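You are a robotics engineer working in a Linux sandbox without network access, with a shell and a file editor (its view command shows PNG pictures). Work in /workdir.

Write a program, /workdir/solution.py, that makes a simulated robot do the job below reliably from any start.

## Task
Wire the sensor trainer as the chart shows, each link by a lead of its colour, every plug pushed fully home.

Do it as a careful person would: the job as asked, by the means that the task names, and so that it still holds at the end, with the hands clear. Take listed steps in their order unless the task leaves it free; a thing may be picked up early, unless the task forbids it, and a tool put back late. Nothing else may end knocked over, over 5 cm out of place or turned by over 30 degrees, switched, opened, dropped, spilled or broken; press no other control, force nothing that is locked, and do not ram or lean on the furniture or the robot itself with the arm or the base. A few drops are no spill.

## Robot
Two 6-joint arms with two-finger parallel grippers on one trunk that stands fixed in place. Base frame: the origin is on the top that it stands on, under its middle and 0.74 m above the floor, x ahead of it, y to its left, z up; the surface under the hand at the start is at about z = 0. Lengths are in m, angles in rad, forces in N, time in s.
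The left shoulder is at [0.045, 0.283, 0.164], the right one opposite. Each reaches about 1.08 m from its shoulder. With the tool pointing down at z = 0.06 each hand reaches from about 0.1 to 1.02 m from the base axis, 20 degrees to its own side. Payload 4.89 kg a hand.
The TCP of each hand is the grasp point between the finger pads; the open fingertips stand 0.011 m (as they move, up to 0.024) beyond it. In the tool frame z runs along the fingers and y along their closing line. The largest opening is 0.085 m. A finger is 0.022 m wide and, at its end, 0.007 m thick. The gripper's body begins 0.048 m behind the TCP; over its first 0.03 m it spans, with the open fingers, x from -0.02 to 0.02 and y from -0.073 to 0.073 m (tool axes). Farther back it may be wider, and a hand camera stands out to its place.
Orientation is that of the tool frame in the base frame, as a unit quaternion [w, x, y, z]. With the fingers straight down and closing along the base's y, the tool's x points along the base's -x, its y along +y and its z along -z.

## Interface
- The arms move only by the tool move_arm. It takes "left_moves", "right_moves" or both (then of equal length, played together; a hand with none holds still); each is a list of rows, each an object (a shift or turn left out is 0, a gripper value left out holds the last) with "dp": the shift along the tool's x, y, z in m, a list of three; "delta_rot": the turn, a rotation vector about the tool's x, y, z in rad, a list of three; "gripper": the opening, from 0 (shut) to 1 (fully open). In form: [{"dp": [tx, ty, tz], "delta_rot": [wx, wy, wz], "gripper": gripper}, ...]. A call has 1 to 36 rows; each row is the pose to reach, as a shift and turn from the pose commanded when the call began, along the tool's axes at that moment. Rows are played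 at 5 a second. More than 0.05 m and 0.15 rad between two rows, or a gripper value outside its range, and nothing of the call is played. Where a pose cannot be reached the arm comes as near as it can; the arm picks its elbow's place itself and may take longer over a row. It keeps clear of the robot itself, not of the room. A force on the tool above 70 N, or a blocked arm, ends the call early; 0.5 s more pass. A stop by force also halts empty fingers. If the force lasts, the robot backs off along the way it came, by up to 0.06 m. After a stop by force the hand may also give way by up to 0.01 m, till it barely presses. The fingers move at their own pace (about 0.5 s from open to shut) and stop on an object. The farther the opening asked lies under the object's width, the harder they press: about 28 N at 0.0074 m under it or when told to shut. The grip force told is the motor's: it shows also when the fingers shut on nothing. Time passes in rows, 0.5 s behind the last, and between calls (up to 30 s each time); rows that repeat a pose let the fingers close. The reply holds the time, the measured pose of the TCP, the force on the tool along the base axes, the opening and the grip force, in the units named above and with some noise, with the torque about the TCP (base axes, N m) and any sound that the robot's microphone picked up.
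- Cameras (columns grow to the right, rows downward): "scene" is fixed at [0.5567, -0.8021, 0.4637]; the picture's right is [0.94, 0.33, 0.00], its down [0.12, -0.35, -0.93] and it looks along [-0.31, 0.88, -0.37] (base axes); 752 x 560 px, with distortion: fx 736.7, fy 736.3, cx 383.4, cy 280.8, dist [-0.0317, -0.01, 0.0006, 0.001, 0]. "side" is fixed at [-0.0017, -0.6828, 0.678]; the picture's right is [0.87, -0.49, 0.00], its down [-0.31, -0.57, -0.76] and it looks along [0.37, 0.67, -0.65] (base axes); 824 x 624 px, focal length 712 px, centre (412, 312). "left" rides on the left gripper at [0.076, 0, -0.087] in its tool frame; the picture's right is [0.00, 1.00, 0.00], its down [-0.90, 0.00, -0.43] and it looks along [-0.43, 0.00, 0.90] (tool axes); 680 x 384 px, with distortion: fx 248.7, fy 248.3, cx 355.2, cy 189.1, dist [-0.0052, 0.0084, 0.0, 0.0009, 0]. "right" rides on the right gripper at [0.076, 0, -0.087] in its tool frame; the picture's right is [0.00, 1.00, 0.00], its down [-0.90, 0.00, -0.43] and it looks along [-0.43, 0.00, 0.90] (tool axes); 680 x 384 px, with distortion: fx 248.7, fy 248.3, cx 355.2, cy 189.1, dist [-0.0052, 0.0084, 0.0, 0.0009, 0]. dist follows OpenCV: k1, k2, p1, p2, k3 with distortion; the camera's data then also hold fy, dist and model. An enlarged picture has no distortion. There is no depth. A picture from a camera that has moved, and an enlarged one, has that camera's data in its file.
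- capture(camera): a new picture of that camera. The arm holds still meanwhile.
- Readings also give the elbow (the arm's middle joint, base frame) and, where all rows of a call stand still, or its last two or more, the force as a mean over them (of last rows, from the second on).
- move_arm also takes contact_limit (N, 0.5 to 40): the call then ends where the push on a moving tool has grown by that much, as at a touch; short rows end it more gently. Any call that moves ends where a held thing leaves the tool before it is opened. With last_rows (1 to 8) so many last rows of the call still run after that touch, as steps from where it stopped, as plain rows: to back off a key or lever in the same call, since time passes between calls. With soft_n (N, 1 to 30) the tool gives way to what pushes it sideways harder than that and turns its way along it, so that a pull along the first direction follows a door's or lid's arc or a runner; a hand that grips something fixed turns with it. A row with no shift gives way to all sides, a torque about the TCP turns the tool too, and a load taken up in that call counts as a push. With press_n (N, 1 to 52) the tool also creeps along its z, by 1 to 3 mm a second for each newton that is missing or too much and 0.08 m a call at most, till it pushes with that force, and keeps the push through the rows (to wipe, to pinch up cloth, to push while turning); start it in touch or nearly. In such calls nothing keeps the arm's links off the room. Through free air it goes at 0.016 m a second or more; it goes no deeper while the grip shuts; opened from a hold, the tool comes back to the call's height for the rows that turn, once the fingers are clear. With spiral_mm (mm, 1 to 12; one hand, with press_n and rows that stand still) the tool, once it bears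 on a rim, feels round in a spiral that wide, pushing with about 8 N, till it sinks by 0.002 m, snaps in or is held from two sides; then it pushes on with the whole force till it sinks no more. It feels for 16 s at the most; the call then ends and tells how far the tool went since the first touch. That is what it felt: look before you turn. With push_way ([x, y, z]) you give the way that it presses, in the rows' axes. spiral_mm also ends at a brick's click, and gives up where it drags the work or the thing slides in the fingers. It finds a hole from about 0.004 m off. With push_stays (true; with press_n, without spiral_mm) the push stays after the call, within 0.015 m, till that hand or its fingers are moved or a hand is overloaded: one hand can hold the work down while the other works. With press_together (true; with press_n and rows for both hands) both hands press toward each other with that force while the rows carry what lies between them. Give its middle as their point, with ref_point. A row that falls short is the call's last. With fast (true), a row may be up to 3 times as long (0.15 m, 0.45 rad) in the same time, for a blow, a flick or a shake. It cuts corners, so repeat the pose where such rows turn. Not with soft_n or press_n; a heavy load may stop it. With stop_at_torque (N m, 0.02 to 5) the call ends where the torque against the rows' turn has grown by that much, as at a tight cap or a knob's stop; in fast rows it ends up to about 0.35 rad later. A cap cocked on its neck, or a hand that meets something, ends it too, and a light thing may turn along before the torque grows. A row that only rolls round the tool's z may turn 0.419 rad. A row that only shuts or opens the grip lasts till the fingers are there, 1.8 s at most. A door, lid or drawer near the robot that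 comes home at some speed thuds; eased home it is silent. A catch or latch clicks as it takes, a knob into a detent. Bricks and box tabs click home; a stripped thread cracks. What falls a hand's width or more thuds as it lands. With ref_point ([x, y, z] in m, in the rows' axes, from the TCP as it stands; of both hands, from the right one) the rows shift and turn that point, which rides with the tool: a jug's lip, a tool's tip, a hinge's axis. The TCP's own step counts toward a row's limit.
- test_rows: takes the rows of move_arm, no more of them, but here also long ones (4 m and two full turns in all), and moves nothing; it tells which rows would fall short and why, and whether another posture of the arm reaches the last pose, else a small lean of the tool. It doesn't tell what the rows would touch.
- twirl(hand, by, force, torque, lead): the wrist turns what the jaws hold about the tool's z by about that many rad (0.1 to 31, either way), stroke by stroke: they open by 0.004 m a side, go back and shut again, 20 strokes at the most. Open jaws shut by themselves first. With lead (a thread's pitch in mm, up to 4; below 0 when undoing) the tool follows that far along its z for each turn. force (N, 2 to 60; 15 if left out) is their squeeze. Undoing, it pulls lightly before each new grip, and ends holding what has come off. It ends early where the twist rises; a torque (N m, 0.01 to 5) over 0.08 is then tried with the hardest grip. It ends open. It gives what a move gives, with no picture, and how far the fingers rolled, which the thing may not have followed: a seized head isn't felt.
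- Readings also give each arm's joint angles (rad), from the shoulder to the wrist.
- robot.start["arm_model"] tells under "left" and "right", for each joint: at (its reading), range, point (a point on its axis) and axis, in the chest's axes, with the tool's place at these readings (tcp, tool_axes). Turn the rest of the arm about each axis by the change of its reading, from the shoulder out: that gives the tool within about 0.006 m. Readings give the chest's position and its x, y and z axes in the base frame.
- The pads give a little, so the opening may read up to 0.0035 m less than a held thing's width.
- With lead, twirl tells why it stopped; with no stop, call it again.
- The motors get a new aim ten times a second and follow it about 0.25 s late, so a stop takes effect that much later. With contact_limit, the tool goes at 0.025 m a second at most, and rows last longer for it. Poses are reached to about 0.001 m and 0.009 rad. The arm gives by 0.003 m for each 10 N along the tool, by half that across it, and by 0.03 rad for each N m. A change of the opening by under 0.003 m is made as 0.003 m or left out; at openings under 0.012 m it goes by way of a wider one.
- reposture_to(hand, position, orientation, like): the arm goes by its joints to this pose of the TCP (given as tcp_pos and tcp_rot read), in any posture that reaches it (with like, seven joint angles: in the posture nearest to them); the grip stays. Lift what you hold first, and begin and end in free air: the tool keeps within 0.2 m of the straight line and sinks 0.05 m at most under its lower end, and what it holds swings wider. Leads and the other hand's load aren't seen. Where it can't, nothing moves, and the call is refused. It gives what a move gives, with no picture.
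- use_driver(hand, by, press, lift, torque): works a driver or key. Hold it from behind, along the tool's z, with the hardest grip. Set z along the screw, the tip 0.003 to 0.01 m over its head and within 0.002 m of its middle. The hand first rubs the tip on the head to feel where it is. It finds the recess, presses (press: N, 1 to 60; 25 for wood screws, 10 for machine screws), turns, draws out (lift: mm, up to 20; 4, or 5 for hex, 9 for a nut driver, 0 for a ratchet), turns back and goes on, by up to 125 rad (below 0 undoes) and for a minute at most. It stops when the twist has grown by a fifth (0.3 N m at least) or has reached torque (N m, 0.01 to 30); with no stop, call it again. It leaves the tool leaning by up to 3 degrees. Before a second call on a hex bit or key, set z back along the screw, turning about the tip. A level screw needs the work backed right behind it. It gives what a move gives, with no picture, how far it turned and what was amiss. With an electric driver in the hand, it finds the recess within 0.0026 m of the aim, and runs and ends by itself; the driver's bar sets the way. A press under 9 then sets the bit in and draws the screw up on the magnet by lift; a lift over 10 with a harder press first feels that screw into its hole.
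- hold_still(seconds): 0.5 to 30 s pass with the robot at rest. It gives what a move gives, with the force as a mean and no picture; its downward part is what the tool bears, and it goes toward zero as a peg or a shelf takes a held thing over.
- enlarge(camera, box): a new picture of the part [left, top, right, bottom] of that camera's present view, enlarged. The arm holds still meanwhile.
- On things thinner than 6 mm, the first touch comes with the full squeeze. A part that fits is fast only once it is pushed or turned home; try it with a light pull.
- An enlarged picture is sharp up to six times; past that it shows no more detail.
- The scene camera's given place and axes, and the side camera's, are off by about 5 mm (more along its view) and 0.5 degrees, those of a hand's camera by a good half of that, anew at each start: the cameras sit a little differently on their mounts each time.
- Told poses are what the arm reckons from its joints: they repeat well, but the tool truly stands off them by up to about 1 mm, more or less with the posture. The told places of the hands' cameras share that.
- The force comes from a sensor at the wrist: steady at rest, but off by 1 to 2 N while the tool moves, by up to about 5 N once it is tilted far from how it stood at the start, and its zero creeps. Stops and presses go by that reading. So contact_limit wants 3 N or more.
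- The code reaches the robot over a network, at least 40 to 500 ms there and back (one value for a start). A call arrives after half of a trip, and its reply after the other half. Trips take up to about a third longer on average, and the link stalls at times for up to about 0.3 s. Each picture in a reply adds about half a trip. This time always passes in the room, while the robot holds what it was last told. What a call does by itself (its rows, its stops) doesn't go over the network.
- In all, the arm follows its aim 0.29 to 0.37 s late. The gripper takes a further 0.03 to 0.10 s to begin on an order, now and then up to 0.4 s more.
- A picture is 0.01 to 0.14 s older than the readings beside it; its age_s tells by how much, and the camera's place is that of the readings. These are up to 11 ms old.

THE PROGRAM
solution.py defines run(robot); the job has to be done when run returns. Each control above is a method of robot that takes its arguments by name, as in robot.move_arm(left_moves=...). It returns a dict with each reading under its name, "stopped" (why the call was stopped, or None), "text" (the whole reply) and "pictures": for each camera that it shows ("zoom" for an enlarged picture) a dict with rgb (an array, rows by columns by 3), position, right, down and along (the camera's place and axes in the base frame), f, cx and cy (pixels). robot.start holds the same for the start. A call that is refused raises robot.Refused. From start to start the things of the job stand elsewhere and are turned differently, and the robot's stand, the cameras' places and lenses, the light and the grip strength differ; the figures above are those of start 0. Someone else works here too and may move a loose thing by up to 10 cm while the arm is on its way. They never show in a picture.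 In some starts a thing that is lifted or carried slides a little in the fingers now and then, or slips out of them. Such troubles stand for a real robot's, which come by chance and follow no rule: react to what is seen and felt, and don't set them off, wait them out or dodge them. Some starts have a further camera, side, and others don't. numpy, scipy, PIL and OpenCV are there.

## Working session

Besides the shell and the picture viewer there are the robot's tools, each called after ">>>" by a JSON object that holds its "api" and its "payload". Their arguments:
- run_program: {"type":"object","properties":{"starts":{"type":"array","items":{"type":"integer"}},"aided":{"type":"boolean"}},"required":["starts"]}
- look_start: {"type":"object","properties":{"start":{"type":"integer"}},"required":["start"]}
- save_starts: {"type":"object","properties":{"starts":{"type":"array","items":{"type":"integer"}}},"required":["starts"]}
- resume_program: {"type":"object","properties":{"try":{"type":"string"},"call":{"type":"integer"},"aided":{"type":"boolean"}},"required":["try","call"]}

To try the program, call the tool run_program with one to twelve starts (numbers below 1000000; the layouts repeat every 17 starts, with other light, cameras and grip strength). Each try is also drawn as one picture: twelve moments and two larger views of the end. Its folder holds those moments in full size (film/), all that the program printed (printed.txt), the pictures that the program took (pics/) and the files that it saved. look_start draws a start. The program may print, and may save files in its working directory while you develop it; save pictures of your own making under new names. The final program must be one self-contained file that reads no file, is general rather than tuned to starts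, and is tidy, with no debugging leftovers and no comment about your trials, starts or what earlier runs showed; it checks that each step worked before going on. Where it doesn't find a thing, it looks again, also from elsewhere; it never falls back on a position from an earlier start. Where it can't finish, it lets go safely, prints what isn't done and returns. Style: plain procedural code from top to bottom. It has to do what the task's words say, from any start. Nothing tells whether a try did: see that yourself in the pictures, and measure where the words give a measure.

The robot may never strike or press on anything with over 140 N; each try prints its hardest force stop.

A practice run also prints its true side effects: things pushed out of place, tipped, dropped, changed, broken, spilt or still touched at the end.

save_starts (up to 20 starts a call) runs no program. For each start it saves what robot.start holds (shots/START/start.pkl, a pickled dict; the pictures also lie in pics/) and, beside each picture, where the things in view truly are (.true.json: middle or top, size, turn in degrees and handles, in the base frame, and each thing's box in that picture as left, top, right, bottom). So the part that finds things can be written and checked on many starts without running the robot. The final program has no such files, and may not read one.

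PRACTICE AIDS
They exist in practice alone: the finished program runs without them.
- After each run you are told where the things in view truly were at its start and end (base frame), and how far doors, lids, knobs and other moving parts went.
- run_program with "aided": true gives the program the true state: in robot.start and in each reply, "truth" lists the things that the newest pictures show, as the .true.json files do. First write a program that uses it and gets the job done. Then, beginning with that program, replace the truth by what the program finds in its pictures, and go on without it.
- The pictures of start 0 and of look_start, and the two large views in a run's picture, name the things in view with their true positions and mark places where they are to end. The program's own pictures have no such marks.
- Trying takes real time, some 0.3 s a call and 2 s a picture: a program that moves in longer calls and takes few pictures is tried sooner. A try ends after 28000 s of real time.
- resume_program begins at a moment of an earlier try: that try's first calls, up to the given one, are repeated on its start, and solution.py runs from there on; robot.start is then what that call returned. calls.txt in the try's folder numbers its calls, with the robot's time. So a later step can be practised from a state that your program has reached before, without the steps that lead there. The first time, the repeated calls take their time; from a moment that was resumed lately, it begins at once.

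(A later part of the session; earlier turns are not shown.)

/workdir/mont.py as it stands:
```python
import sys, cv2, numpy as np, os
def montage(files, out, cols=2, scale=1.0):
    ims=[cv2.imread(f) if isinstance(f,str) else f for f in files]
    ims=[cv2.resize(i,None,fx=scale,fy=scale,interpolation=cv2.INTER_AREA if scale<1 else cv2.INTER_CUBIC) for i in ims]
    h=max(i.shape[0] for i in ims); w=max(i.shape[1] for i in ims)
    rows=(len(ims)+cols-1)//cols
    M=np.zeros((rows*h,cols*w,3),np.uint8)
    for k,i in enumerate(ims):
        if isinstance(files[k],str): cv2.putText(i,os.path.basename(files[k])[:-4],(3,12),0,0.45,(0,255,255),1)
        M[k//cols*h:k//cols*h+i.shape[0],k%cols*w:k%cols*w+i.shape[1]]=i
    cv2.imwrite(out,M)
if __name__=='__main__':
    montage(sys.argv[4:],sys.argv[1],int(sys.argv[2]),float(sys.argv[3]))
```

View /workdir/tmp/m.png

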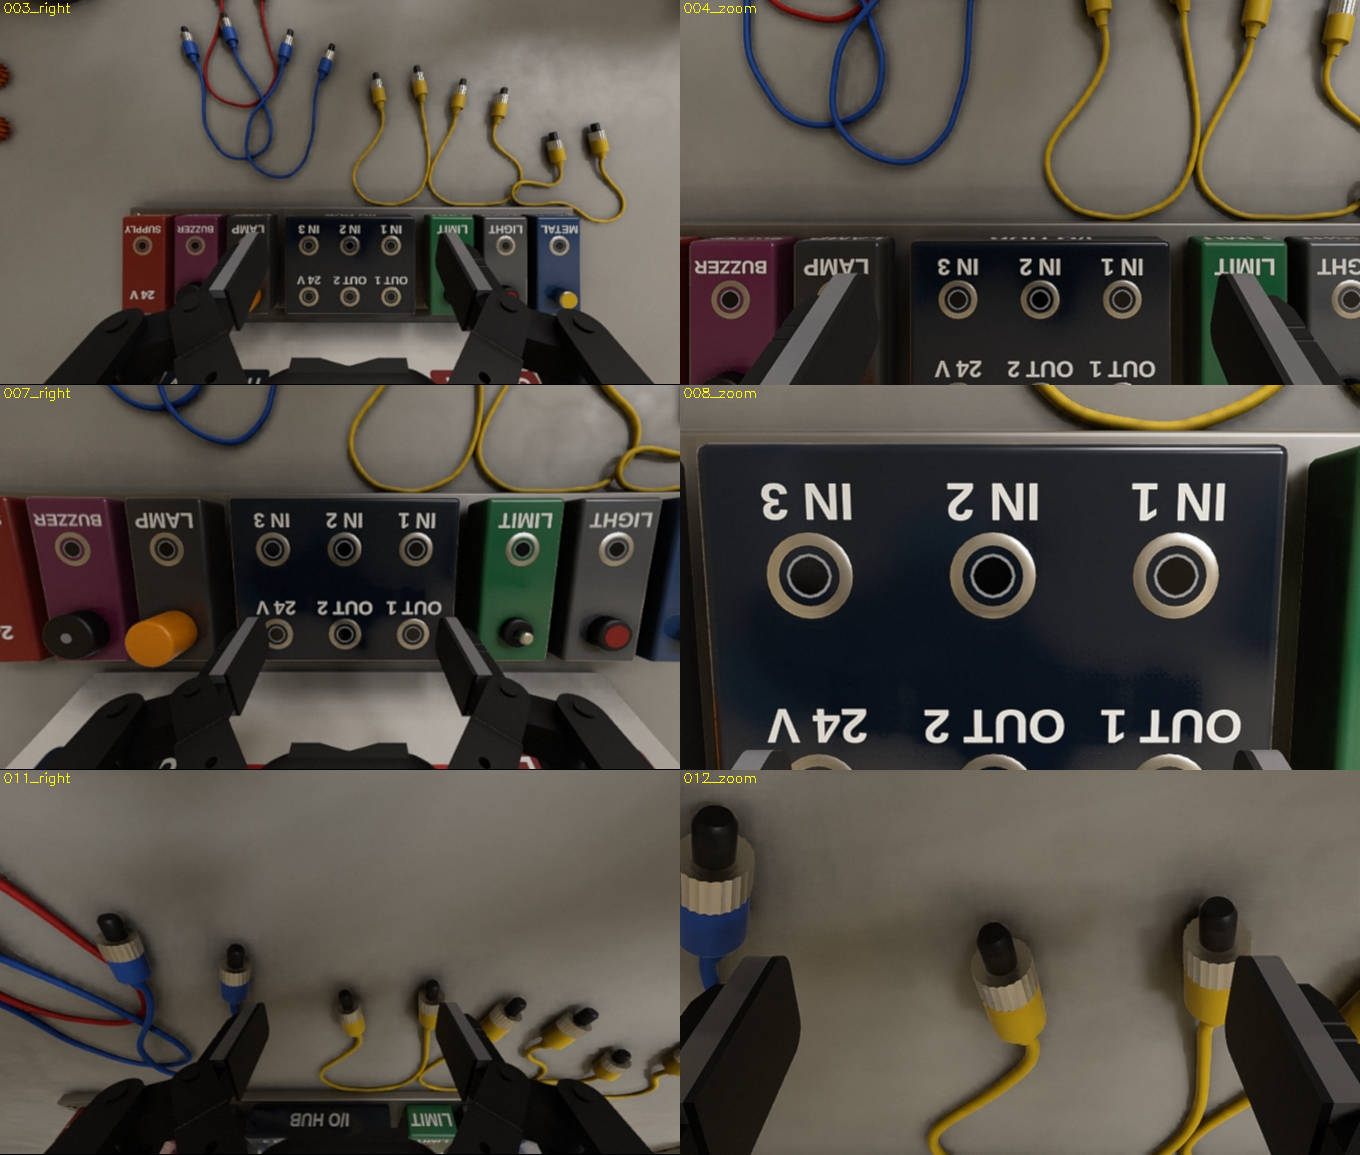

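```bash
cd /workdir; mkdir -p dev; cat > dev/base.py <<'EOF'
import numpy as np, pickle, time, cv2
from scipy.spatial.transform import Rotation as Rot

def pose(r, h):
    q = r[h+'_tcp_rot']
    return np.array(r[h+'_tcp_pos'], float), Rot.from_quat([q[1], q[2], q[3], q[0]]).as_matrix()

DOWN = np.diag([-1., 1, -1])
def ori(pitch, yaw=0, roll=0):
    return Rot.from_euler('z', yaw).as_matrix() @ Rot.from_euler('x', roll).as_matrix() @ Rot.from_euler('y', pitch).as_matrix() @ DOWN
S = {}
def init(robot):
    S['robot'] = robot; S['r'] = robot.start
    for h in ('left', 'right'): S[h] = pose(robot.start, h)
def show(h, tag=''):
    r = S['r']; p, R = pose(r, h); pc, Rc = S[h]
    extra = [l for l in r['text'].split('\n') if not l.startswith(('left_', 'right_', 'chest', 'time_s')) and 'joints allow' not in l]
    print(tag, r['time_s'], h, p, 'err', np.round((p-pc)*1000, 1), np.round(Rot.from_matrix(R@Rc.T).as_rotvec(), 3), 'F', r[h+'_wrist_force'], 'T', r[h+'_torque'], 'w', r[h+'_gripper_width'], r[h+'_gripper_force'], 'stop', r['stopped'], extra)
def go(h, p=None, R=None, g=None, step=0.04, tag='go', hold=0, **kw):
    p0, R0 = S[h]
    p = p0 if p is None else np.array(p, float); R = R0 if R is None else R
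    dp = R0.T @ (p - p0); w = Rot.from_matrix(R0.T @ R).as_rotvec()
    n = int(max(np.linalg.norm(dp)/step, np.linalg.norm(w)/0.13)) + 1
    rows = [dict(dp=list(dp*(i+1)/n), delta_rot=list(w*(i+1)/n)) for i in range(n)]
    rows += [dict(rows[-1]) for _ in range(hold)]
    if g is not None:
        for x in rows: x['gripper'] = g/0.085
    S['r'] = S['robot'].move_arm(**{h+'_moves': rows}, **kw)
    S[h] = (p, R)
    show(h, tag)
    if S['r']['stopped'] or 'press_n' in kw: S[h] = pose(S['r'], h)
    return S['r']
def project(c, P):
    d = np.asarray(P) - c['position']; z = d @ c['along']
    return np.stack([c['cx'] + c['f']*(d @ c['right'])/z, c['cy'] + c['f']*(d @ c['down'])/z], -1)
def cap(cam):
    r = S['robot'].capture(camera=cam); S['truth'] = r.get('truth'); return r['pictures'][cam]
def handcam(h):
    p, R = pose(S['r'], h)
    return dict(position=p+R@[0.076, 0, -0.087], right=R[:, 1], down=R@[-0.903, 0, -0.43], along=R@[-0.43, 0, 0.903], f=248.7, cx=355.2, cy=189.1)
def zoom(h, P, k):
    u, v = project(handcam(h), P); w, hh = 680/k, 384/k
    u = np.clip(u, w/2, 680-w/2); v = np.clip(v, hh/2, 384-hh/2)
    r = S['robot'].enlarge(camera=h, box=[int(u-w/2), int(v-hh/2), int(u+w/2), int(v+hh/2)]); S['truth'] = r.get('truth')
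    return r['pictures']['zoom']
def camat(P, R, dist):
    return np.array(P) - R@np.array([-0.43, 0, 0.903])*dist - R@[0.076, 0, -0.087]
EOF
cat > dev/e2.py <<'EOF'
def run(robot):
    init(robot)
    h = 'right'
    go(h, [0.40, -0.30, 0.25], ori(0.44), g=0.026)
    for k in range(3):
        S['r'] = robot.hold_still(seconds=0.5); show(h, 'hold')
    hub = np.array([0.44, -0.055, 0.04])
    for pitch, yaw, roll, dist, dy in [(0.44,0,0,0.22,0), (0.0,0,0,0.2,0), (-0.6,0,0,0.22,0), (0,0.6,0,0.22,0), (0,-0.5,0,0.22,0), (0.2,0,0.5,0.22,0), (0.2,0,-0.4,0.22,0), (0.2,0,0,0.2,0.14), (0.2,0,0,0.2,-0.14)]:
        R = ori(pitch, yaw, roll)
        p = camat(hub+[0,dy,0], R, dist); p[2] = max(p[2], 0.11)
        go(h, p, R, hold=2)
        cap(h); zoom(h, hub+[0.01,dy,0], 3)
    R = ori(-0.785)
    go(h, [0.43, -0.055, 0.10], R, hold=2); cap(h); zoom(h, [0.43,-0.055,0.04], 6)
    go(h, [0.43, -0.055, 0.075], R, hold=2); zoom(h, [0.43,-0.055,0.04], 6)
    go(h, [0.35, -0.055, 0.15], ori(0))
    c = np.array([0.245, -0.021, 0.0075]); yaw = np.radians(9)
    d = -np.array([np.cos(yaw), np.sin(yaw), 0])
    R = ori(0.785, yaw)
    corner = R@[-0.011, 0, 0.0235]
    p = c - d*0.006 - corner; p[2] = 0.001-corner[2]
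    go(h, p+[0,0,0.04], R, hold=2); cap(h); zoom(h, c, 4); zoom(h, c, 6)
    go(h, p+[0,0,0.005], R, step=0.01)
    go(h, p+[0,0,-0.005], R, step=0.001, contact_limit=3)
    S['r'] = robot.hold_still(seconds=0.5); show(h, 'hold')
    cap(h); zoom(h, c, 3.5)
EOF
cat dev/base.py dev/e2.py > solution.py
```

```text
(no output)
```

>>> {"api": "run_program", "payload": {"starts": [0], "aided": true}}

```text
start 0: the program ran to its end; ended at 54 s after 46 calls; force stops 0; side effects: none; picture: runs/003_start0/film.png
truly, at the start (base frame, m): yellow lead middle [0.374, 0.217, 0.004]; yellow plug middle [0.307, 0.248, 0.008], turned -78.0 degrees; yellow plug middle [0.318, 0.197, 0.008], turned -78.0 degrees; yellow lead middle [0.343, 0.099, 0.003]; yellow plug middle [0.264, 0.13, 0.008], turned -102.0 degrees; yellow plug middle [0.253, 0.079, 0.008], turned -102.0 degrees; yellow lead middle [0.332, 0.0, 0.003]; yellow plug middle [0.236, 0.03, 0.008], turned -80.0 degrees; yellow plug middle [0.245, -0.021, 0.008], turned -81.0 degrees; blue lead middle [0.29, -0.139, 0.006]; blue plug middle [0.208, -0.084, 0.007], turned -109.0 degrees; blue plug middle [0.191, -0.134, 0.008], turned -104.0 degrees; blue lead middle [0.269, -0.2, 0.004]; blue plug middle [0.17, -0.206, 0.007], turned -72.0 degrees; blue plug middle [0.188, -0.254, 0.008], turned -73.0 degrees; red lead middle [0.203, -0.193, 0.003]
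truly, at the end (base frame, m): yellow lead middle [0.374, 0.217, 0.004]; yellow plug middle [0.307, 0.248, 0.008], turned -78.0 degrees; yellow plug middle [0.318, 0.197, 0.008], turned -78.0 degrees; yellow lead middle [0.343, 0.099, 0.003]; yellow plug middle [0.264, 0.13, 0.008], turned -102.0 degrees; yellow plug middle [0.253, 0.079, 0.008], turned -102.0 degrees; yellow lead middle [0.332, 0.0, 0.003]; yellow plug middle [0.236, 0.03, 0.008], turned -80.0 degrees; yellow plug middle [0.245, -0.021, 0.008], turned -81.0 degrees; blue lead middle [0.29, -0.139, 0.006]; blue plug middle [0.208, -0.084, 0.007], turned -109.0 degrees; blue plug middle [0.191, -0.134, 0.008], turned -104.0 degrees; blue lead middle [0.269, -0.2, 0.004]; blue plug middle [0.17, -0.206, 0.007], turned -72.0 degrees; blue plug middle [0.188, -0.254, 0.008], turned -73.0 degrees; red lead middle [0.203, -0.193, 0.003]
-0.4  0.   0.1] [0.002 0.    0.   ] F [0.4, -0.2, -0.5] T [0.05, 0.06, 0.01] w 0.0264 0.0 stop None []
go 14.5 right [ 0.3622 -0.0547  0.1218] err [0.6 0.3 0.1] [-0.003  0.001  0.001] F [0.9, -0.1, -0.9] T [-0.02, 0.05, 0.05] w 0.0264 0.1 stop None []
go 17.9 right [ 0.4245 -0.0653  0.1517] err [-0.1  0.2  0. ] [-0.001  0.004 -0.001] F [-0.2, 0.0, -0.3] T [-0.01, -0.02, -0.02] w 0.0264 0.0 stop None []
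go 21.8 right [ 0.4238 -0.0455  0.1519] err [0.1 0.6 0.2] [-0.003  0.003  0.001] F [-0.3, -0.2, -0.1] T [0.03, -0.07, -0.01] w 0.0264 0.1 stop None []
go 25.0 right [ 0.4445 -0.1089  0.1396] err [0.5 0.3 0.3] [ 0.005 -0.003 -0.003] F [0.8, 0.2, 0.2] T [0.05, 0.06, 0.06] w 0.0264 0.1 stop None []
go 28.4 right [ 0.4444 -0.0104  0.1444] err [0.4 0.5 0.2] [-0.001 -0.002 -0.002] F [-2.0, -0.9, -0.1] T [0.1, -0.25, 0.11] w 0.0264 0.1 stop None []
go 31.2 right [0.449  0.0851 0.1338] err [0.2 0.1 0.1] [-0.006  0.002  0.001] F [-0.4, -0.5, -0.3] T [0.11, -0.08, 0.0] w 0.0264 0.0 stop None []
go 34.9 right [ 0.4487 -0.1947  0.1338] err [-0.1  0.3  0.1] [-0.002  0.     0.   ] F [-0.6, 0.3, -0.6] T [-0.01, -0.08, 0.0] w 0.0264 0.1 stop None []
go 38.5 right [ 0.4301 -0.0545  0.0998] err [ 0.1  0.5 -0.2] [-0.001 -0.001 -0.003] F [0.2, 0.0, -1.1] T [-0.06, -0.08, 0.05] w 0.0264 0.1 stop None []
go 40.7 right [ 0.4304 -0.0545  0.0751] err [0.4 0.5 0.1] [-0.001 -0.001 -0.003] F [0.0, -0.6, -1.1] T [0.0, -0.11, 0.11] w 0.0264 0.0 stop None []
go 43.6 right [ 0.3503 -0.0545  0.1501] err [0.3 0.5 0.1] [ 0.004  0.    -0.002] F [-0.9, 0.2, -0.5] T [-0.01, -0.12, -0.02] w 0.0264 0.0 stop None []
go 46.3 right [ 0.2601 -0.0182  0.0656] err [0.5 0.5 0.2] [-0.    -0.001 -0.001] F [-1.3, -0.4, 1.0] T [0.17, -0.26, 0.0] w 0.0264 0.1 stop None []
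go 49.1 right [ 0.26   -0.0185  0.0306] err [0.4 0.2 0.2] [-0.    -0.001 -0.001] F [-1.6, -0.4, 0.9] T [0.16, -0.29, 0.0] w 0.0264 0.1 stop None []
go 51.6 right [ 0.2598 -0.0183  0.0244] err [0.2 0.4 4. ] [-0.    -0.001 -0.001] F [-1.6, 0.2, 1.4] T [0.09, -0.27, 0.07] w 0.0264 0.0 stop stopped in row 9 (right hand): the force on the tool changed by as much as was asked; the commanded pose now lies on the row's line, as far along as the tool got ["stopped in row 9 (right hand): the force on the tool changed by as much as was asked; the commanded pose now lies on the row's line, as far along as the tool got"]
hold 52.8 right [ 0.2598 -0.0183  0.0244] err [0. 0. 0.] [0. 0. 0.] F [-1.5, 0.0, 1.3] T [0.11, -0.29, 0.05] w 0.0264 0.0 stop None []
```

```bash
cd /workdir; head -8 runs/003_start0/printed.txt; cd runs/003_start0/pics; ls *.png | tr '\n' ' '; python3 /workdir/mont.py /workdir/tmp/m.png 2 1 $(ls *.png | tail -8); python3 /workdir/mont.py /workdir/tmp/m2.png 3 0.75 $(ls *_right.png | head -10 | tail -9)
```

```text
go 2.2 right [ 0.3995 -0.2997  0.2502] err [-0.5  0.3  0.2] [ 0.002 -0.004 -0.   ] F [-0.4, -0.1, -0.3] T [0.08, -0.06, -0.01] w 0.0264 0.0 stop None []
hold 3.4 right [ 0.3999 -0.2995  0.2501] err [-0.1  0.5  0.1] [ 0. -0.  0.] F [0.0, 0.4, -0.6] T [0.04, 0.01, 0.01] w 0.0264 0.0 stop None []
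hold 4.6 right [ 0.3999 -0.2995  0.2501] err [-0.1  0.5  0.1] [ 0. -0.  0.] F [0.0, 0.2, -0.4] T [0.05, 0.0, 0.01] w 0.0264 0.1 stop None []
hold 5.9 right [ 0.3999 -0.2995  0.2501] err [-0.1  0.5  0.1] [ 0. -0.  0.] F [-0.2, 0.1, -0.6] T [0.07, -0.01, -0.01] w 0.0264 0.0 stop None []
go 8.6 right [ 0.4707 -0.0545  0.1489] err [-0.   0.5 -0. ] [ 0. -0.  0.] F [-1.1, -1.1, 0.5] T [0.21, -0.2, -0.07] w 0.0264 0.0 stop None []
go 11.4 right [ 0.4296 -0.055   0.1337] err [-0.4  0.   0.1] [0.002 0.    0.   ] F [0.4, -0.2, -0.5] T [0.05, 0.06, 0.01] w 0.0264 0.0 stop None []
go 14.5 right [ 0.3622 -0.0547  0.1218] err [0.6 0.3 0.1] [-0.003  0.001  0.001] F [0.9, -0.1, -0.9] T [-0.02, 0.05, 0.05] w 0.0264 0.1 stop None []
go 17.9 right [ 0.4245 -0.0653  0.1517] err [-0.1  0.2  0. ] [-0.001  0.004 -0.001] F [-0.2, 0.0, -0.3] T [-0.01, -0.02, -0.02] w 0.0264 0.0 stop None []
000_left.png 000_right.png 000_scene.png 000_side.png 007_right.png 008_zoom.png 011_right.png 012_zoom.png 014_right.png 015_zoom.png 018_right.png 019_zoom.png 021_right.png 022_zoom.png 025_right.png 026_zoom.png 028_right.png 029_zoom.png 032_right.png 033_zoom.png 035_right.png 036_zoom.png 039_right.png 040_zoom.png 042_zoom.png 046_right.png 047_zoom.png 048_zoom.png 053_right.png 054_zoom.png 
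```

View /workdir/tmp/m.png

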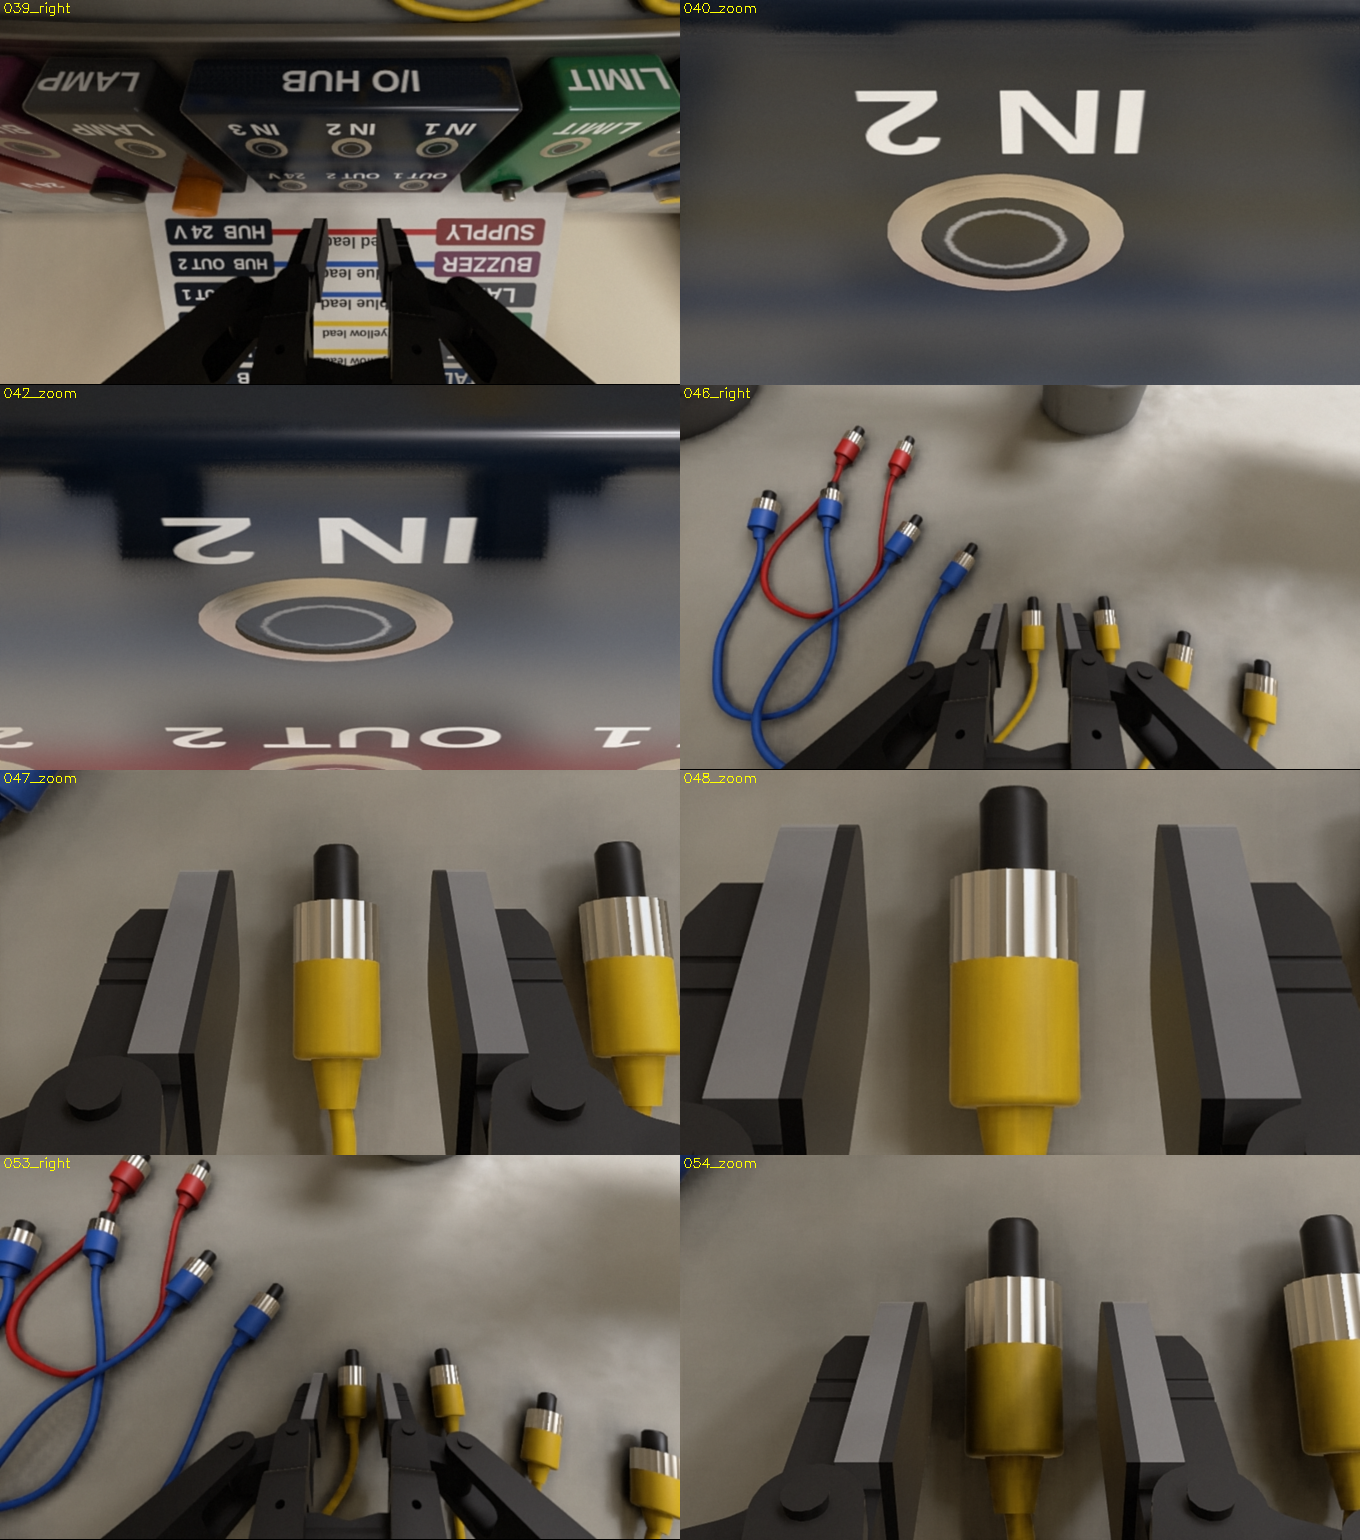

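View /workdir/tmp/m2.png

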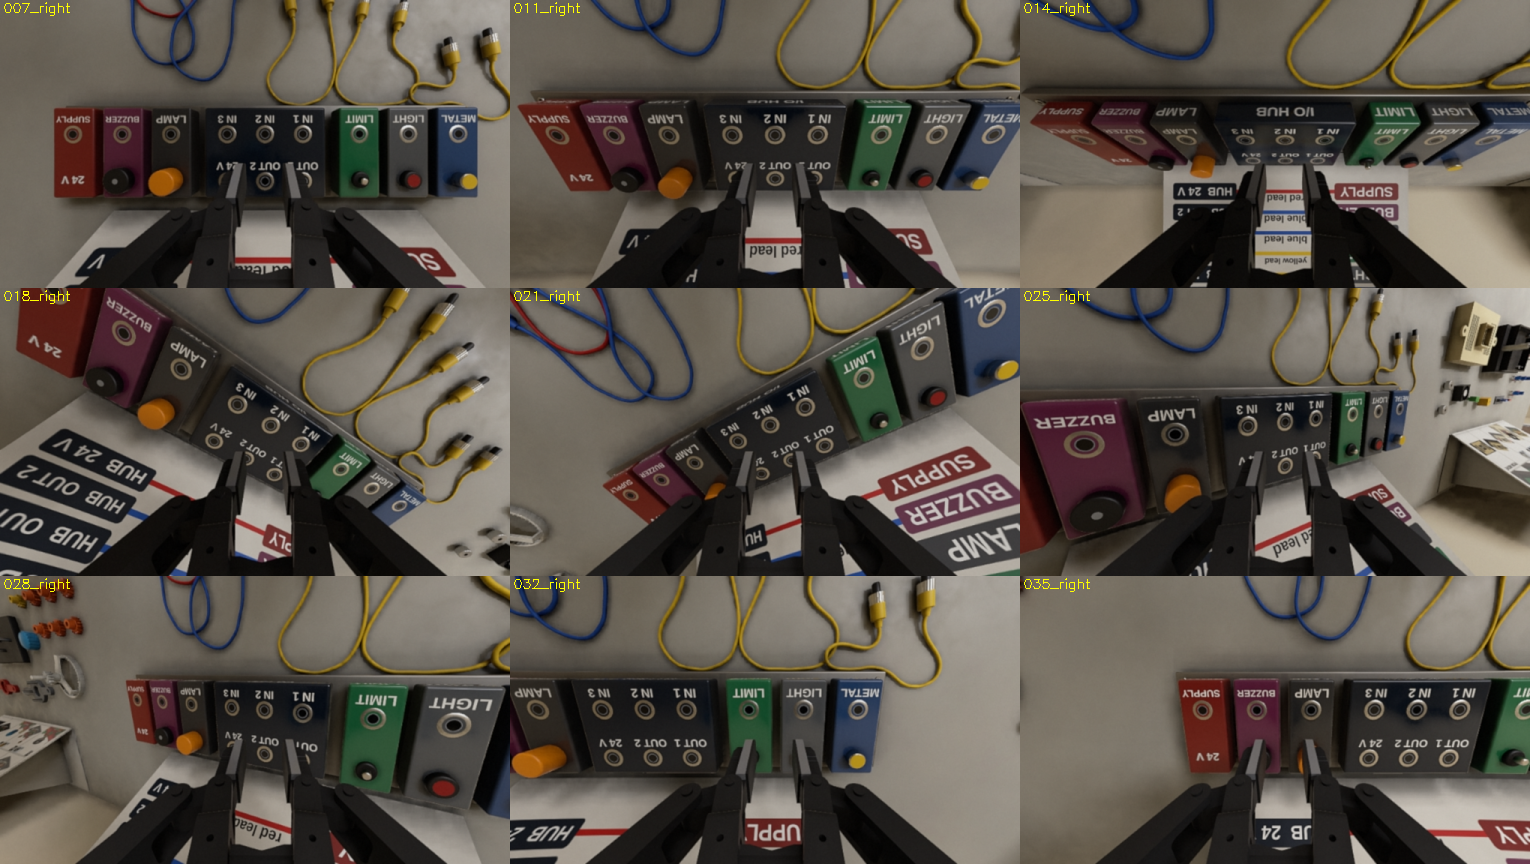

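```bash
cd /workdir; cat > dev/off.py <<'EOF'
import numpy as np, cv2, json, glob, os
from scipy.spatial.transform import Rotation as Rot
from scipy.optimize import least_squares
from scipy import ndimage as ndi
def load(f):
    f = f[:-4] if f.endswith('.png') else f
    c = json.load(open(f+'.json'))
    c = {k: np.array(v) if isinstance(v, list) else v for k, v in c.items()}
    c['rgb'] = cv2.imread(f+'.png')[:, :, ::-1].copy(); c['name'] = f
    return c
EOF
cat > dev/ba1.py <<'EOF'
from off import *
import sys
def project(c, P, d=np.zeros(7)):
    A = np.stack([c['right'], c['down'], c['along']], 1)
    q = ((np.asarray(P) - c['position']) @ A - d[:3]) @ Rot.from_rotvec(d[3:6]).as_matrix()
    x = q[...,0]/q[...,2]*(1+d[6]); y = q[...,1]/q[...,2]*(1+d[6])
    if 'dist' in c:
        k1,k2,p1,p2,k3 = c['dist']; r2 = x*x+y*y; s = 1+r2*(k1+r2*(k2+r2*k3))
        x, y = x*s+2*p1*x*y+p2*(r2+2*x*x), y*s+p1*(r2+2*y*y)+2*p2*x*y
    return np.stack([c['cx']+c['f']*x, c['cy']+c.get('fy',c['f'])*y], -1) - OFF
def sample(img, uv):
    uv = uv.astype(np.float32)
    return cv2.remap(img, uv[...,0], uv[...,1], cv2.INTER_CUBIC, borderValue=np.nan)
def ring(c, P):
    g = c['rgb'].astype(np.float32).min(2)
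    res=0.0003; n=60
    xs = np.arange(-n,n+1)*res
    G = np.stack([*np.meshgrid(xs, xs, indexing='ij'), np.zeros((2*n+1,)*2)], -1)
    im = sample(g, project(c, P+G))
    if np.isnan(im).any(): return None
    r = np.hypot(G[...,0], G[...,1])[n-36:n+37, n-36:n+37]
    T = ((r>0.0064)&(r<0.009)).astype(np.float32)
    m = cv2.matchTemplate(im, T, cv2.TM_CCOEFF_NORMED)
    if m.max()<0.72: return None
    i,j = np.unravel_index(m.argmax(), m.shape)
    P = P+G[i+36,j+36]
    for it in range(2):
        a = np.arange(64)*2*np.pi/64; U = np.stack([np.cos(a), np.sin(a), 0*a],-1)
        rr = np.arange(0.0072, 0.0106, 0.00005)
        pr = sample(g, project(c, P+U[:,None]*rr[None,:,None]))
        gr = -ndi.gaussian_filter1d(pr, 6, axis=1, order=1)
        e = rr[gr.argmax(1)]
        s = least_squares(lambda x: (x[0]*U[:,0]+x[1]*U[:,1]+x[2]+x[3]*np.cos(2*a)+x[4]*np.sin(2*a)-e*1000), [0,0,9,0,0], loss='cauchy', f_scale=0.1)
        P = P+[s.x[0]/1000, s.x[1]/1000, 0]
    return P, s.x[2], m.max(), np.median(abs(s.fun))
ys = [0.174,0.124,0.074,-0.004,-0.049,-0.094,-0.172,-0.222,-0.272]
c = load('../runs/002_start0/pics/003_right')
def hit(c,u,v,z):
    d=c['along']+c['right']*(u-c['cx'])/c['f']+c['down']*(v-c['cy'])/c['f']; return c['position']+d*(z-c['position'][2])/d[2]
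pts=[(559,245),(505,245),(452,245),(391,245),(350,245),(309,245),(248,245),(195,245),(142,245),(391,296),(350,296),(309,296)]
for z in (0.04,0.045,): P0=np.array([hit(c,u,v,z) for u,v in pts])
P0=np.array([hit(c,u,v,0.04) for u,v in pts]); print(P0)
for OFF in (0,0.5):
  cams=[load(f) for f in sorted(glob.glob('../runs/003_start0/pics/0*.png'))[4:25]]
  obs=[]
  for c in cams:
    for k,P in enumerate(P0):
        r=ring(c,P)
        if r: obs.append((c,k,project(c,r[0]),r))
  for sel in ('all','zoom','right'):
   for fit_f in (0,1):
    ob=[o for o in obs if sel=='all' or o[0]['name'].endswith(sel)]
    def res(x):
        d=x[:7].copy(); d[6]*=fit_f
        P=x[7:].reshape(-1,3)
        return np.concatenate([(project(c,P[k],d)-uv)/c['f']*np.linalg.norm(P[k]-c['position'])*1000 for c,k,uv,_ in ob]+[(P[:,2]-P[:,2].mean())*3000,(P-P0).ravel()*0.1])
    s=least_squares(res,np.r_[np.zeros(7),P0.ravel()],x_scale=0.001,loss='soft_l1',f_scale=0.2)
    print(OFF,sel,len(ob),'rms',np.sqrt((s.fun[:2*len(ob)]**2).mean()).round(3),'d',(s.x[:7]*1000).round(2), (s.x[7:].reshape(-1,3)[4]*1000).round(2))
    if sel=='all' and fit_f==0 and OFF:
        print((s.x[7:].reshape(-1,3)*1000).round(2))
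        for c in cams:
            ii=[i for i,o in enumerate(ob) if o[0] is c]
            if ii: print(c['name'][-9:],len(ii),s.fun[:2*len(ob)].reshape(-1,2)[ii].mean(0).round(2),s.fun[:2*len(ob)].reshape(-1,2)[ii].std(0).round(2),np.mean([ob[i][3][1] for i in ii]).round(2))
EOF
cd dev; time python3 ba1.py
```

```text
[[ 0.42964628  0.17154941  0.04      ]
 [ 0.42976615  0.11294214  0.04      ]
 [ 0.42988391  0.05536081  0.04      ]
 [ 0.43001961 -0.01098496  0.04      ]
 [ 0.4301109  -0.05562193  0.04      ]
 [ 0.43020226 -0.10029427  0.04      ]
 [ 0.43033833 -0.1668235   0.04      ]
 [ 0.43045669 -0.22469132  0.04      ]
 [ 0.43057516 -0.28261848  0.04      ]
 [ 0.48559578 -0.01088351  0.04      ]
 [ 0.48570913 -0.05554152  0.04      ]
 [ 0.48582256 -0.10023492  0.04      ]]
0 all 0 rms nan d [0. 0. 0. 0. 0. 0. 0.] [430.11 -55.62  40.  ]
0 all 0 rms nan d [0. 0. 0. 0. 0. 0. 0.] [430.11 -55.62  40.  ]
0 zoom 0 rms nan d [0. 0. 0. 0. 0. 0. 0.] [430.11 -55.62  40.  ]
0 zoom 0 rms nan d [0. 0. 0. 0. 0. 0. 0.] [430.11 -55.62  40.  ]
0 right 0 rms nan d [0. 0. 0. 0. 0. 0. 0.] [430.11 -55.62  40.  ]
0 right 0 rms nan d [0. 0. 0. 0. 0. 0. 0.] [430.11 -55.62  40.  ]
0.5 all 0 rms nan d [0. 0. 0. 0. 0. 0. 0.] [430.11 -55.62  40.  ]
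[[ 429.65  171.55   40.  ]
 [ 429.77  112.94   40.  ]
 [ 429.88   55.36   40.  ]
 [ 430.02  -10.98   40.  ]
 [ 430.11  -55.62   40.  ]
 [ 430.2  -100.29   40.  ]
 [ 430.34 -166.82   40.  ]
 [ 430.46 -224.69   40.  ]
 [ 430.58 -282.62   40.  ]
 [ 485.6   -10.88   40.  ]
 [ 485.71  -55.54   40.  ]
 [ 485.82 -100.23   40.  ]]
0.5 all 0 rms nan d [0. 0. 0. 0. 0. 0. 0.] [430.11 -55.62  40.  ]
0.5 zoom 0 rms nan d [0. 0. 0. 0. 0. 0. 0.] [430.11 -55.62  40.  ]
0.5 zoom 0 rms nan d [0. 0. 0. 0. 0. 0. 0.] [430.11 -55.62  40.  ]
0.5 right 0 rms nan d [0. 0. 0. 0. 0. 0. 0.] [430.11 -55.62  40.  ]
0.5 right 0 rms nan d [0. 0. 0. 0. 0. 0. 0.] [430.11 -55.62  40.  ]/workdir/dev/ba1.py:58: RuntimeWarning: Mean of empty slice.
  print(OFF,sel,len(ob),'rms',np.sqrt((s.fun[:2*len(ob)]**2).mean()).round(3),'d',(s.x[:7]*1000).round(2), (s.x[7:].reshape(-1,3)[4]*1000).round(2))
numpy/_core/_methods.py:144: RuntimeWarning: invalid value encountered in scalar divide
  ret = ret.dtype.type(ret / rcount)

real	0m7.846s
user	0m7.854s
sys	0m0.120s
```

```bash
cd /workdir/dev; cat > t.py <<'EOF'
from off import *
def ray(c,u,v):
    d=c['along']+c['right']*(u-c['cx'])/c['f']+c['down']*(v-c['cy'])/c['f']; return c['position'], d/np.linalg.norm(d)
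def tri(rs):
    A=sum(np.eye(3)-np.outer(d,d) for p,d in rs); b=sum((np.eye(3)-np.outer(d,d))@p for p,d in rs); return np.linalg.solve(A,b)
a=load('../runs/002_start0/pics/008_zoom'); b=load('../runs/003_start0/pics/040_zoom'); c=load('../runs/003_start0/pics/042_zoom')
P=tri([ray(a,313,190),ray(b,325,232),ray(c,326,234)]); print(P)
for cc,w in ((a,86),(b,237),(c,254)): print(w/cc['f']*((P-cc['position'])@cc['along']))
print(166/b['f']*((P-b['position'])@b['along']),115/b['f']*((P-b['position'])@b['along']))
EOF
python3 t.py
```

```text
[ 0.43107382 -0.05604646  0.04304121]
0.020552783935903037
0.020806804724708826
0.020749714710945204
0.014573542549796056 0.010096128874858713
```

```bash
cd /workdir/dev; sed -i 's/(r>0.0064)&(r<0.009)/(r>0.0073)\&(r<0.0104)/; s/np.arange(0.0072, 0.0106/np.arange(0.0086, 0.0122/; s/res=0.0003; n=60/res=0.00035; n=60/; s/hit(c,u,v,0.04) for/hit(c,u,v,0.043) for/; s/\[0,0,9,0,0\]/[0,0,10.4,0,0]/; s/<0.72/<0.6/; s/; print(P0)//' ba1.py; time python3 ba1.py
```

```text
0 all 127 rms 0.186 d [ 2.05 -1.83 -3.58  1.81 -1.11  0.75  4.09] [428.6  -54.4   41.86]
0 all 127 rms 0.185 d [ 2.04 -1.77 -3.33  1.99 -1.09  0.71 -1.46] [428.61 -54.4   41.9 ]
0 zoom 34 rms 0.112 d [ 1.84 -1.84 -3.46  2.61 -0.67  2.2  11.01] [428.61 -54.39  41.86]
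0 zoom 34 rms 0.112 d [ 1.84 -1.84 -3.2   2.59 -0.68  2.2  -1.14] [428.61 -54.39  41.87]
0 right 93 rms 0.164 d [ 2.16 -1.88 -3.56  1.47 -1.45  0.84  4.73] [428.52 -54.45  41.81]
0 right 93 rms 0.163 d [ 2.16 -1.83 -3.37  1.63 -1.43  0.81 -1.13] [428.53 -54.45  41.85]
0.5 all 127 rms 0.153 d [ 1.84 -1.97 -3.55  2.87 -2.    0.97 -6.06] [428.56 -54.52  41.8 ]
[[ 428.34  173.32   41.83]
 [ 428.33  115.38   41.84]
 [ 428.35   57.37   41.84]
 [ 428.49   -9.54   41.81]
 [ 428.56  -54.52   41.8 ]
 [ 428.63  -99.49   41.81]
 [ 428.72 -166.49   41.8 ]
 [ 428.82 -224.5    41.8 ]
 [ 428.89 -282.33   41.83]
 [ 484.46   -9.47   41.84]
 [ 484.58  -54.44   41.83]
 [ 484.61  -99.41   41.83]]
007_right 10 [ 0.21 -0.08] [0.15 0.11] 10.46
/008_zoom 4 [ 0.24 -0.1 ] [0.02 0.01] 10.35
011_right 9 [-0.14  0.01] [0.05 0.06] 10.47
/012_zoom 4 [-0.07 -0.05] [0.01 0.01] 10.35
014_right 11 [-0.11 -0.28] [0.09 0.12] 10.72
/015_zoom 6 [-0.04 -0.15] [0.02 0.04] 10.53
018_right 10 [0.03 0.12] [0.12 0.1 ] 10.54
/019_zoom 3 [0.16 0.1 ] [0.03 0.02] 10.38
021_right 10 [-0.08  0.09] [0.15 0.04] 10.46
/022_zoom 3 [-0.03  0.13] [0.02 0.01] 10.37
025_right 9 [0.08 0.33] [0.07 0.05] 10.52
/026_zoom 4 [0.14 0.24] [0.04 0.03] 10.32
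028_right 9 [-0.08 -0.14] [0.14 0.07] 10.54
/029_zoom 4 [ 0.04 -0.1 ] [0.02 0.02] 10.39
032_right 8 [ 0.   -0.05] [0.05 0.03] 10.49
/033_zoom 2 [ 0.03 -0.09] [0.02 0.01] 10.33
035_right 9 [-0.    0.07] [0.07 0.06] 10.5
/036_zoom 2 [0.04 0.05] [0.02 0.  ] 10.34
039_right 8 [-0.05  0.  ] [0.08 0.05] 10.68
/040_zoom 1 [-0.02  0.04] [0. 0.] 10.49
/042_zoom 1 [0.   0.09] [0. 0.] 10.5
0.5 all 127 rms 0.151 d [ 1.83 -1.9  -3.26  3.1  -2.01  0.94 -1.67] [428.57 -54.52  41.84]
0.5 zoom 34 rms 0.112 d [ 1.92 -1.75 -3.51  3.65 -1.69  2.37 -3.16] [428.62 -54.38  41.86]
0.5 zoom 34 rms 0.112 d [ 1.93 -1.77 -2.92  3.59 -1.73  2.38 -2.6 ] [428.62 -54.38  41.87]
0.5 right 93 rms 0.161 d [ 1.76 -2.01 -3.54  2.77 -1.91  0.92 -6.02] [428.54 -54.55  41.79]
0.5 right 93 rms 0.159 d [ 1.76 -1.92 -3.26  3.06 -1.91  0.89 -1.64] [428.55 -54.55  41.85]
real	0m24.656s
user	0m36.978s
sys	0m0.096s
```

```bash
cd /workdir; cat > dev/e3.py <<'EOF'
def plugs():
    for t in S['truth']:
        if t['name'].startswith('yellow') and t['centre'][1] < 0.07: print('   ', t)
def run(robot):
    init(robot)
    h = 'right'
    go(h, [0.40, -0.30, 0.25], ori(0.44), g=0.026)
    c = np.array([0.245, -0.021, 0.0075]); yaw = np.radians(9)
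    d = -np.array([np.cos(yaw), np.sin(yaw), 0])
    R = ori(0.785, yaw)
    corner = R@[-0.011, 0, 0.0235]
    p = c - d*0.006 - corner; p[2] = 0.0256
    go(h, p+[0,0,0.04], R, hold=2); zoom(h, c, 4)
    go(h, p, R, step=0.01, hold=2)
    go(h, g=0.0)
    zoom(h, c, 3.5); plugs()
    tip = R.T@(c + d*0.0225 - pose(S['r'],h)[0]); mid = R.T@(c - p)
    go(h, p+[0,0,0.05], R, step=0.01)
    zoom(h, S[h][0]+R@mid, 3.5); plugs()
    R2 = ori(-0.785)
    sock = np.array([0.4286, -0.0545, 0.042])
    go(h, sock+[-0.08,0,0.06]-R2@tip, R2, step=0.02)
    go(h, sock+[0,0,0.02]-R2@tip, R2, step=0.02, hold=2)
    cap(h); zoom(h, sock+[0,0,0.025], 2.5); plugs(); cap('side')
    go(h, sock+[0,0,0.003]-R2@tip, R2, step=0.01, hold=2)
    zoom(h, sock+[0,0,0.02], 3.5); plugs()
    go(h, sock+[0,0,-0.004]-R2@tip, R2, step=0.001, hold=2)
    zoom(h, sock+[0,0,0.02], 3.5); plugs()
    for z in (0.006,0.008,0.010,0.012,0.014,0.016):
        go(h, sock+[0,0,-z]-R2@tip, R2, step=0.001, hold=3)
        zoom(h, sock+[0,0,0.015], 3.5); plugs()
        if abs(S['r'][h+'_wrist_force'][2])>35: break
    go(h, S[h][0]+[0,0,0.004], hold=2)
    go(h, g=0.024)
    zoom(h, sock+[0,0,0.015], 3.5); plugs()
    go(h, S[h][0]-R2[:,2]*0.06, step=0.01)
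    cap(h); cap('side'); plugs()
    go(h, [0.40, -0.05, 0.2], ori(0.44)); cap(h)
EOF
cat dev/base.py dev/e3.py > solution.py
```

```text
(no output)
```

>>> {"api": "run_program", "payload": {"starts": [0], "aided": true}}

```text
start 0: the program ran to its end; ended at 49 s after 37 calls; force stops 0; side effects: none; picture: runs/004_start0/film.png
truly, at the start (base frame, m): yellow lead middle [0.374, 0.217, 0.004]; yellow plug middle [0.307, 0.248, 0.008], turned -78.0 degrees; yellow plug middle [0.318, 0.197, 0.008], turned -78.0 degrees; yellow lead middle [0.343, 0.099, 0.003]; yellow plug middle [0.264, 0.13, 0.008], turned -102.0 degrees; yellow plug middle [0.253, 0.079, 0.008], turned -102.0 degrees; yellow lead middle [0.332, 0.0, 0.003]; yellow plug middle [0.236, 0.03, 0.008], turned -80.0 degrees; yellow plug middle [0.245, -0.021, 0.008], turned -81.0 degrees; blue lead middle [0.29, -0.139, 0.006]; blue plug middle [0.208, -0.084, 0.007], turned -109.0 degrees; blue plug middle [0.191, -0.134, 0.008], turned -104.0 degrees; blue lead middle [0.269, -0.2, 0.004]; blue plug middle [0.17, -0.206, 0.007], turned -72.0 degrees; blue plug middle [0.188, -0.254, 0.008], turned -73.0 degrees; red lead middle [0.203, -0.193, 0.003]
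truly, at the end (base frame, m): yellow lead middle [0.374, 0.217, 0.004]; yellow plug middle [0.307, 0.248, 0.008], turned -78.0 degrees; yellow plug middle [0.318, 0.197, 0.008], turned -78.0 degrees; yellow lead middle [0.343, 0.099, 0.003]; yellow plug middle [0.264, 0.13, 0.008], turned -102.0 degrees; yellow plug middle [0.253, 0.079, 0.008], turned -102.0 degrees; yellow lead middle [0.452, -0.012, 0.079]; yellow plug middle [0.343, -0.012, 0.014], turned -78.0 degrees; yellow plug middle [0.429, -0.054, 0.054], turned -89.0 degrees; blue lead middle [0.29, -0.139, 0.006]; blue plug middle [0.208, -0.084, 0.007], turned -109.0 degrees; blue plug middle [0.191, -0.134, 0.008], turned -104.0 degrees; blue lead middle [0.269, -0.2, 0.004]; blue plug middle [0.17, -0.206, 0.007], turned -72.0 degrees; blue plug middle [0.188, -0.254, 0.008], turned -73.0 degrees; red lead middle [0.203, -0.193, 0.003]
 'yellow plug', 'centre': [0.343, -0.012, 0.014], 'size': [0.015, 0.015, 0.045], 'yaw': -78.0, 'tilt': 60, 'foot_top_z': [-0.005, 0.034]}
    {'name': 'yellow plug', 'centre': [0.429, -0.054, 0.054], 'size': [0.015, 0.015, 0.045], 'yaw': -89.0, 'tilt': 3, 'foot_top_z': [0.031, 0.077]}
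go 38.7 right [ 0.4105 -0.0542  0.0689] err [-0.1 -0.4  5.4] [-0.002 -0.012 -0.005] F [-0.1, -5.9, 11.1] T [-0.13, -0.33, 0.04] w 0.0148 27.5 stop None []
    {'name': 'yellow lead', 'centre': [0.453, -0.012, 0.079], 'corners': [[0.359, -0.005, 0.024], [0.359, -0.005, 0.024], [0.502, -0.048, 0.106], [0.494, 0.009, 0.09]], 'top_z': 0.106}
    {'name': 'yellow plug', 'centre': [0.343, -0.012, 0.014], 'size': [0.015, 0.015, 0.045], 'yaw': -78.0, 'tilt': 60, 'foot_top_z': [-0.005, 0.034]}
    {'name': 'yellow plug', 'centre': [0.429, -0.054, 0.054], 'size': [0.015, 0.015, 0.045], 'yaw': -89.0, 'tilt': 2, 'foot_top_z': [0.031, 0.077]}
go 40.6 right [ 0.4106 -0.0542  0.0691] err [-0.  -0.4  1.6] [-0.002 -0.005 -0.005] F [0.9, -4.6, 2.1] T [-0.08, -0.22, 0.06] w 0.0148 27.9 stop None []
go 42.3 right [ 0.4106 -0.0543  0.069 ] err [-0.  -0.5  1.5] [-0.002 -0.005 -0.005] F [0.4, -0.5, -1.1] T [0.0, -0.05, 0.11] w 0.0236 0.1 stop None []
    {'name': 'yellow lead', 'centre': [0.452, -0.012, 0.079], 'corners': [[0.359, -0.005, 0.024], [0.359, -0.005, 0.024], [0.502, -0.048, 0.106], [0.494, 0.009, 0.09]], 'top_z': 0.106}
    {'name': 'yellow plug', 'centre': [0.343, -0.012, 0.014], 'size': [0.015, 0.015, 0.045], 'yaw': -78.0, 'tilt': 60, 'foot_top_z': [-0.005, 0.034]}
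    {'name': 'yellow plug', 'centre': [0.429, -0.054, 0.054], 'size': [0.015, 0.015, 0.045], 'yaw': -89.0, 'tilt': 2, 'foot_top_z': [0.031, 0.077]}
go 44.8 right [ 0.3685 -0.0539  0.1095] err [ 0.3 -0.1 -0.4] [-0.002 -0.005 -0.005] F [0.5, -0.3, -1.3] T [-0.01, -0.05, 0.08] w 0.0236 0.1 stop None []
    {'name': 'yellow lead', 'centre': [0.452, -0.012, 0.079], 'corners': [[0.359, -0.005, 0.024], [0.359, -0.005, 0.024], [0.502, -0.048, 0.106], [0.494, 0.009, 0.09]], 'top_z': 0.106}
    {'name': 'yellow plug', 'centre': [0.343, -0.012, 0.014], 'size': [0.015, 0.015, 0.045], 'yaw': -78.0, 'tilt': 60, 'foot_top_z': [-0.005, 0.034]}
    {'name': 'yellow plug', 'centre': [0.429, -0.054, 0.054], 'size': [0.015, 0.015, 0.045], 'yaw': -89.0, 'tilt': 2, 'foot_top_z': [0.031, 0.077]}
go 48.5 right [ 0.3998 -0.05    0.2001] err [-0.2  0.   0.1] [-0.001 -0.002 -0.004] F [-1.0, -0.4, 0.2] T [0.11, -0.17, -0.04] w 0.0236 0.0 stop None []
```

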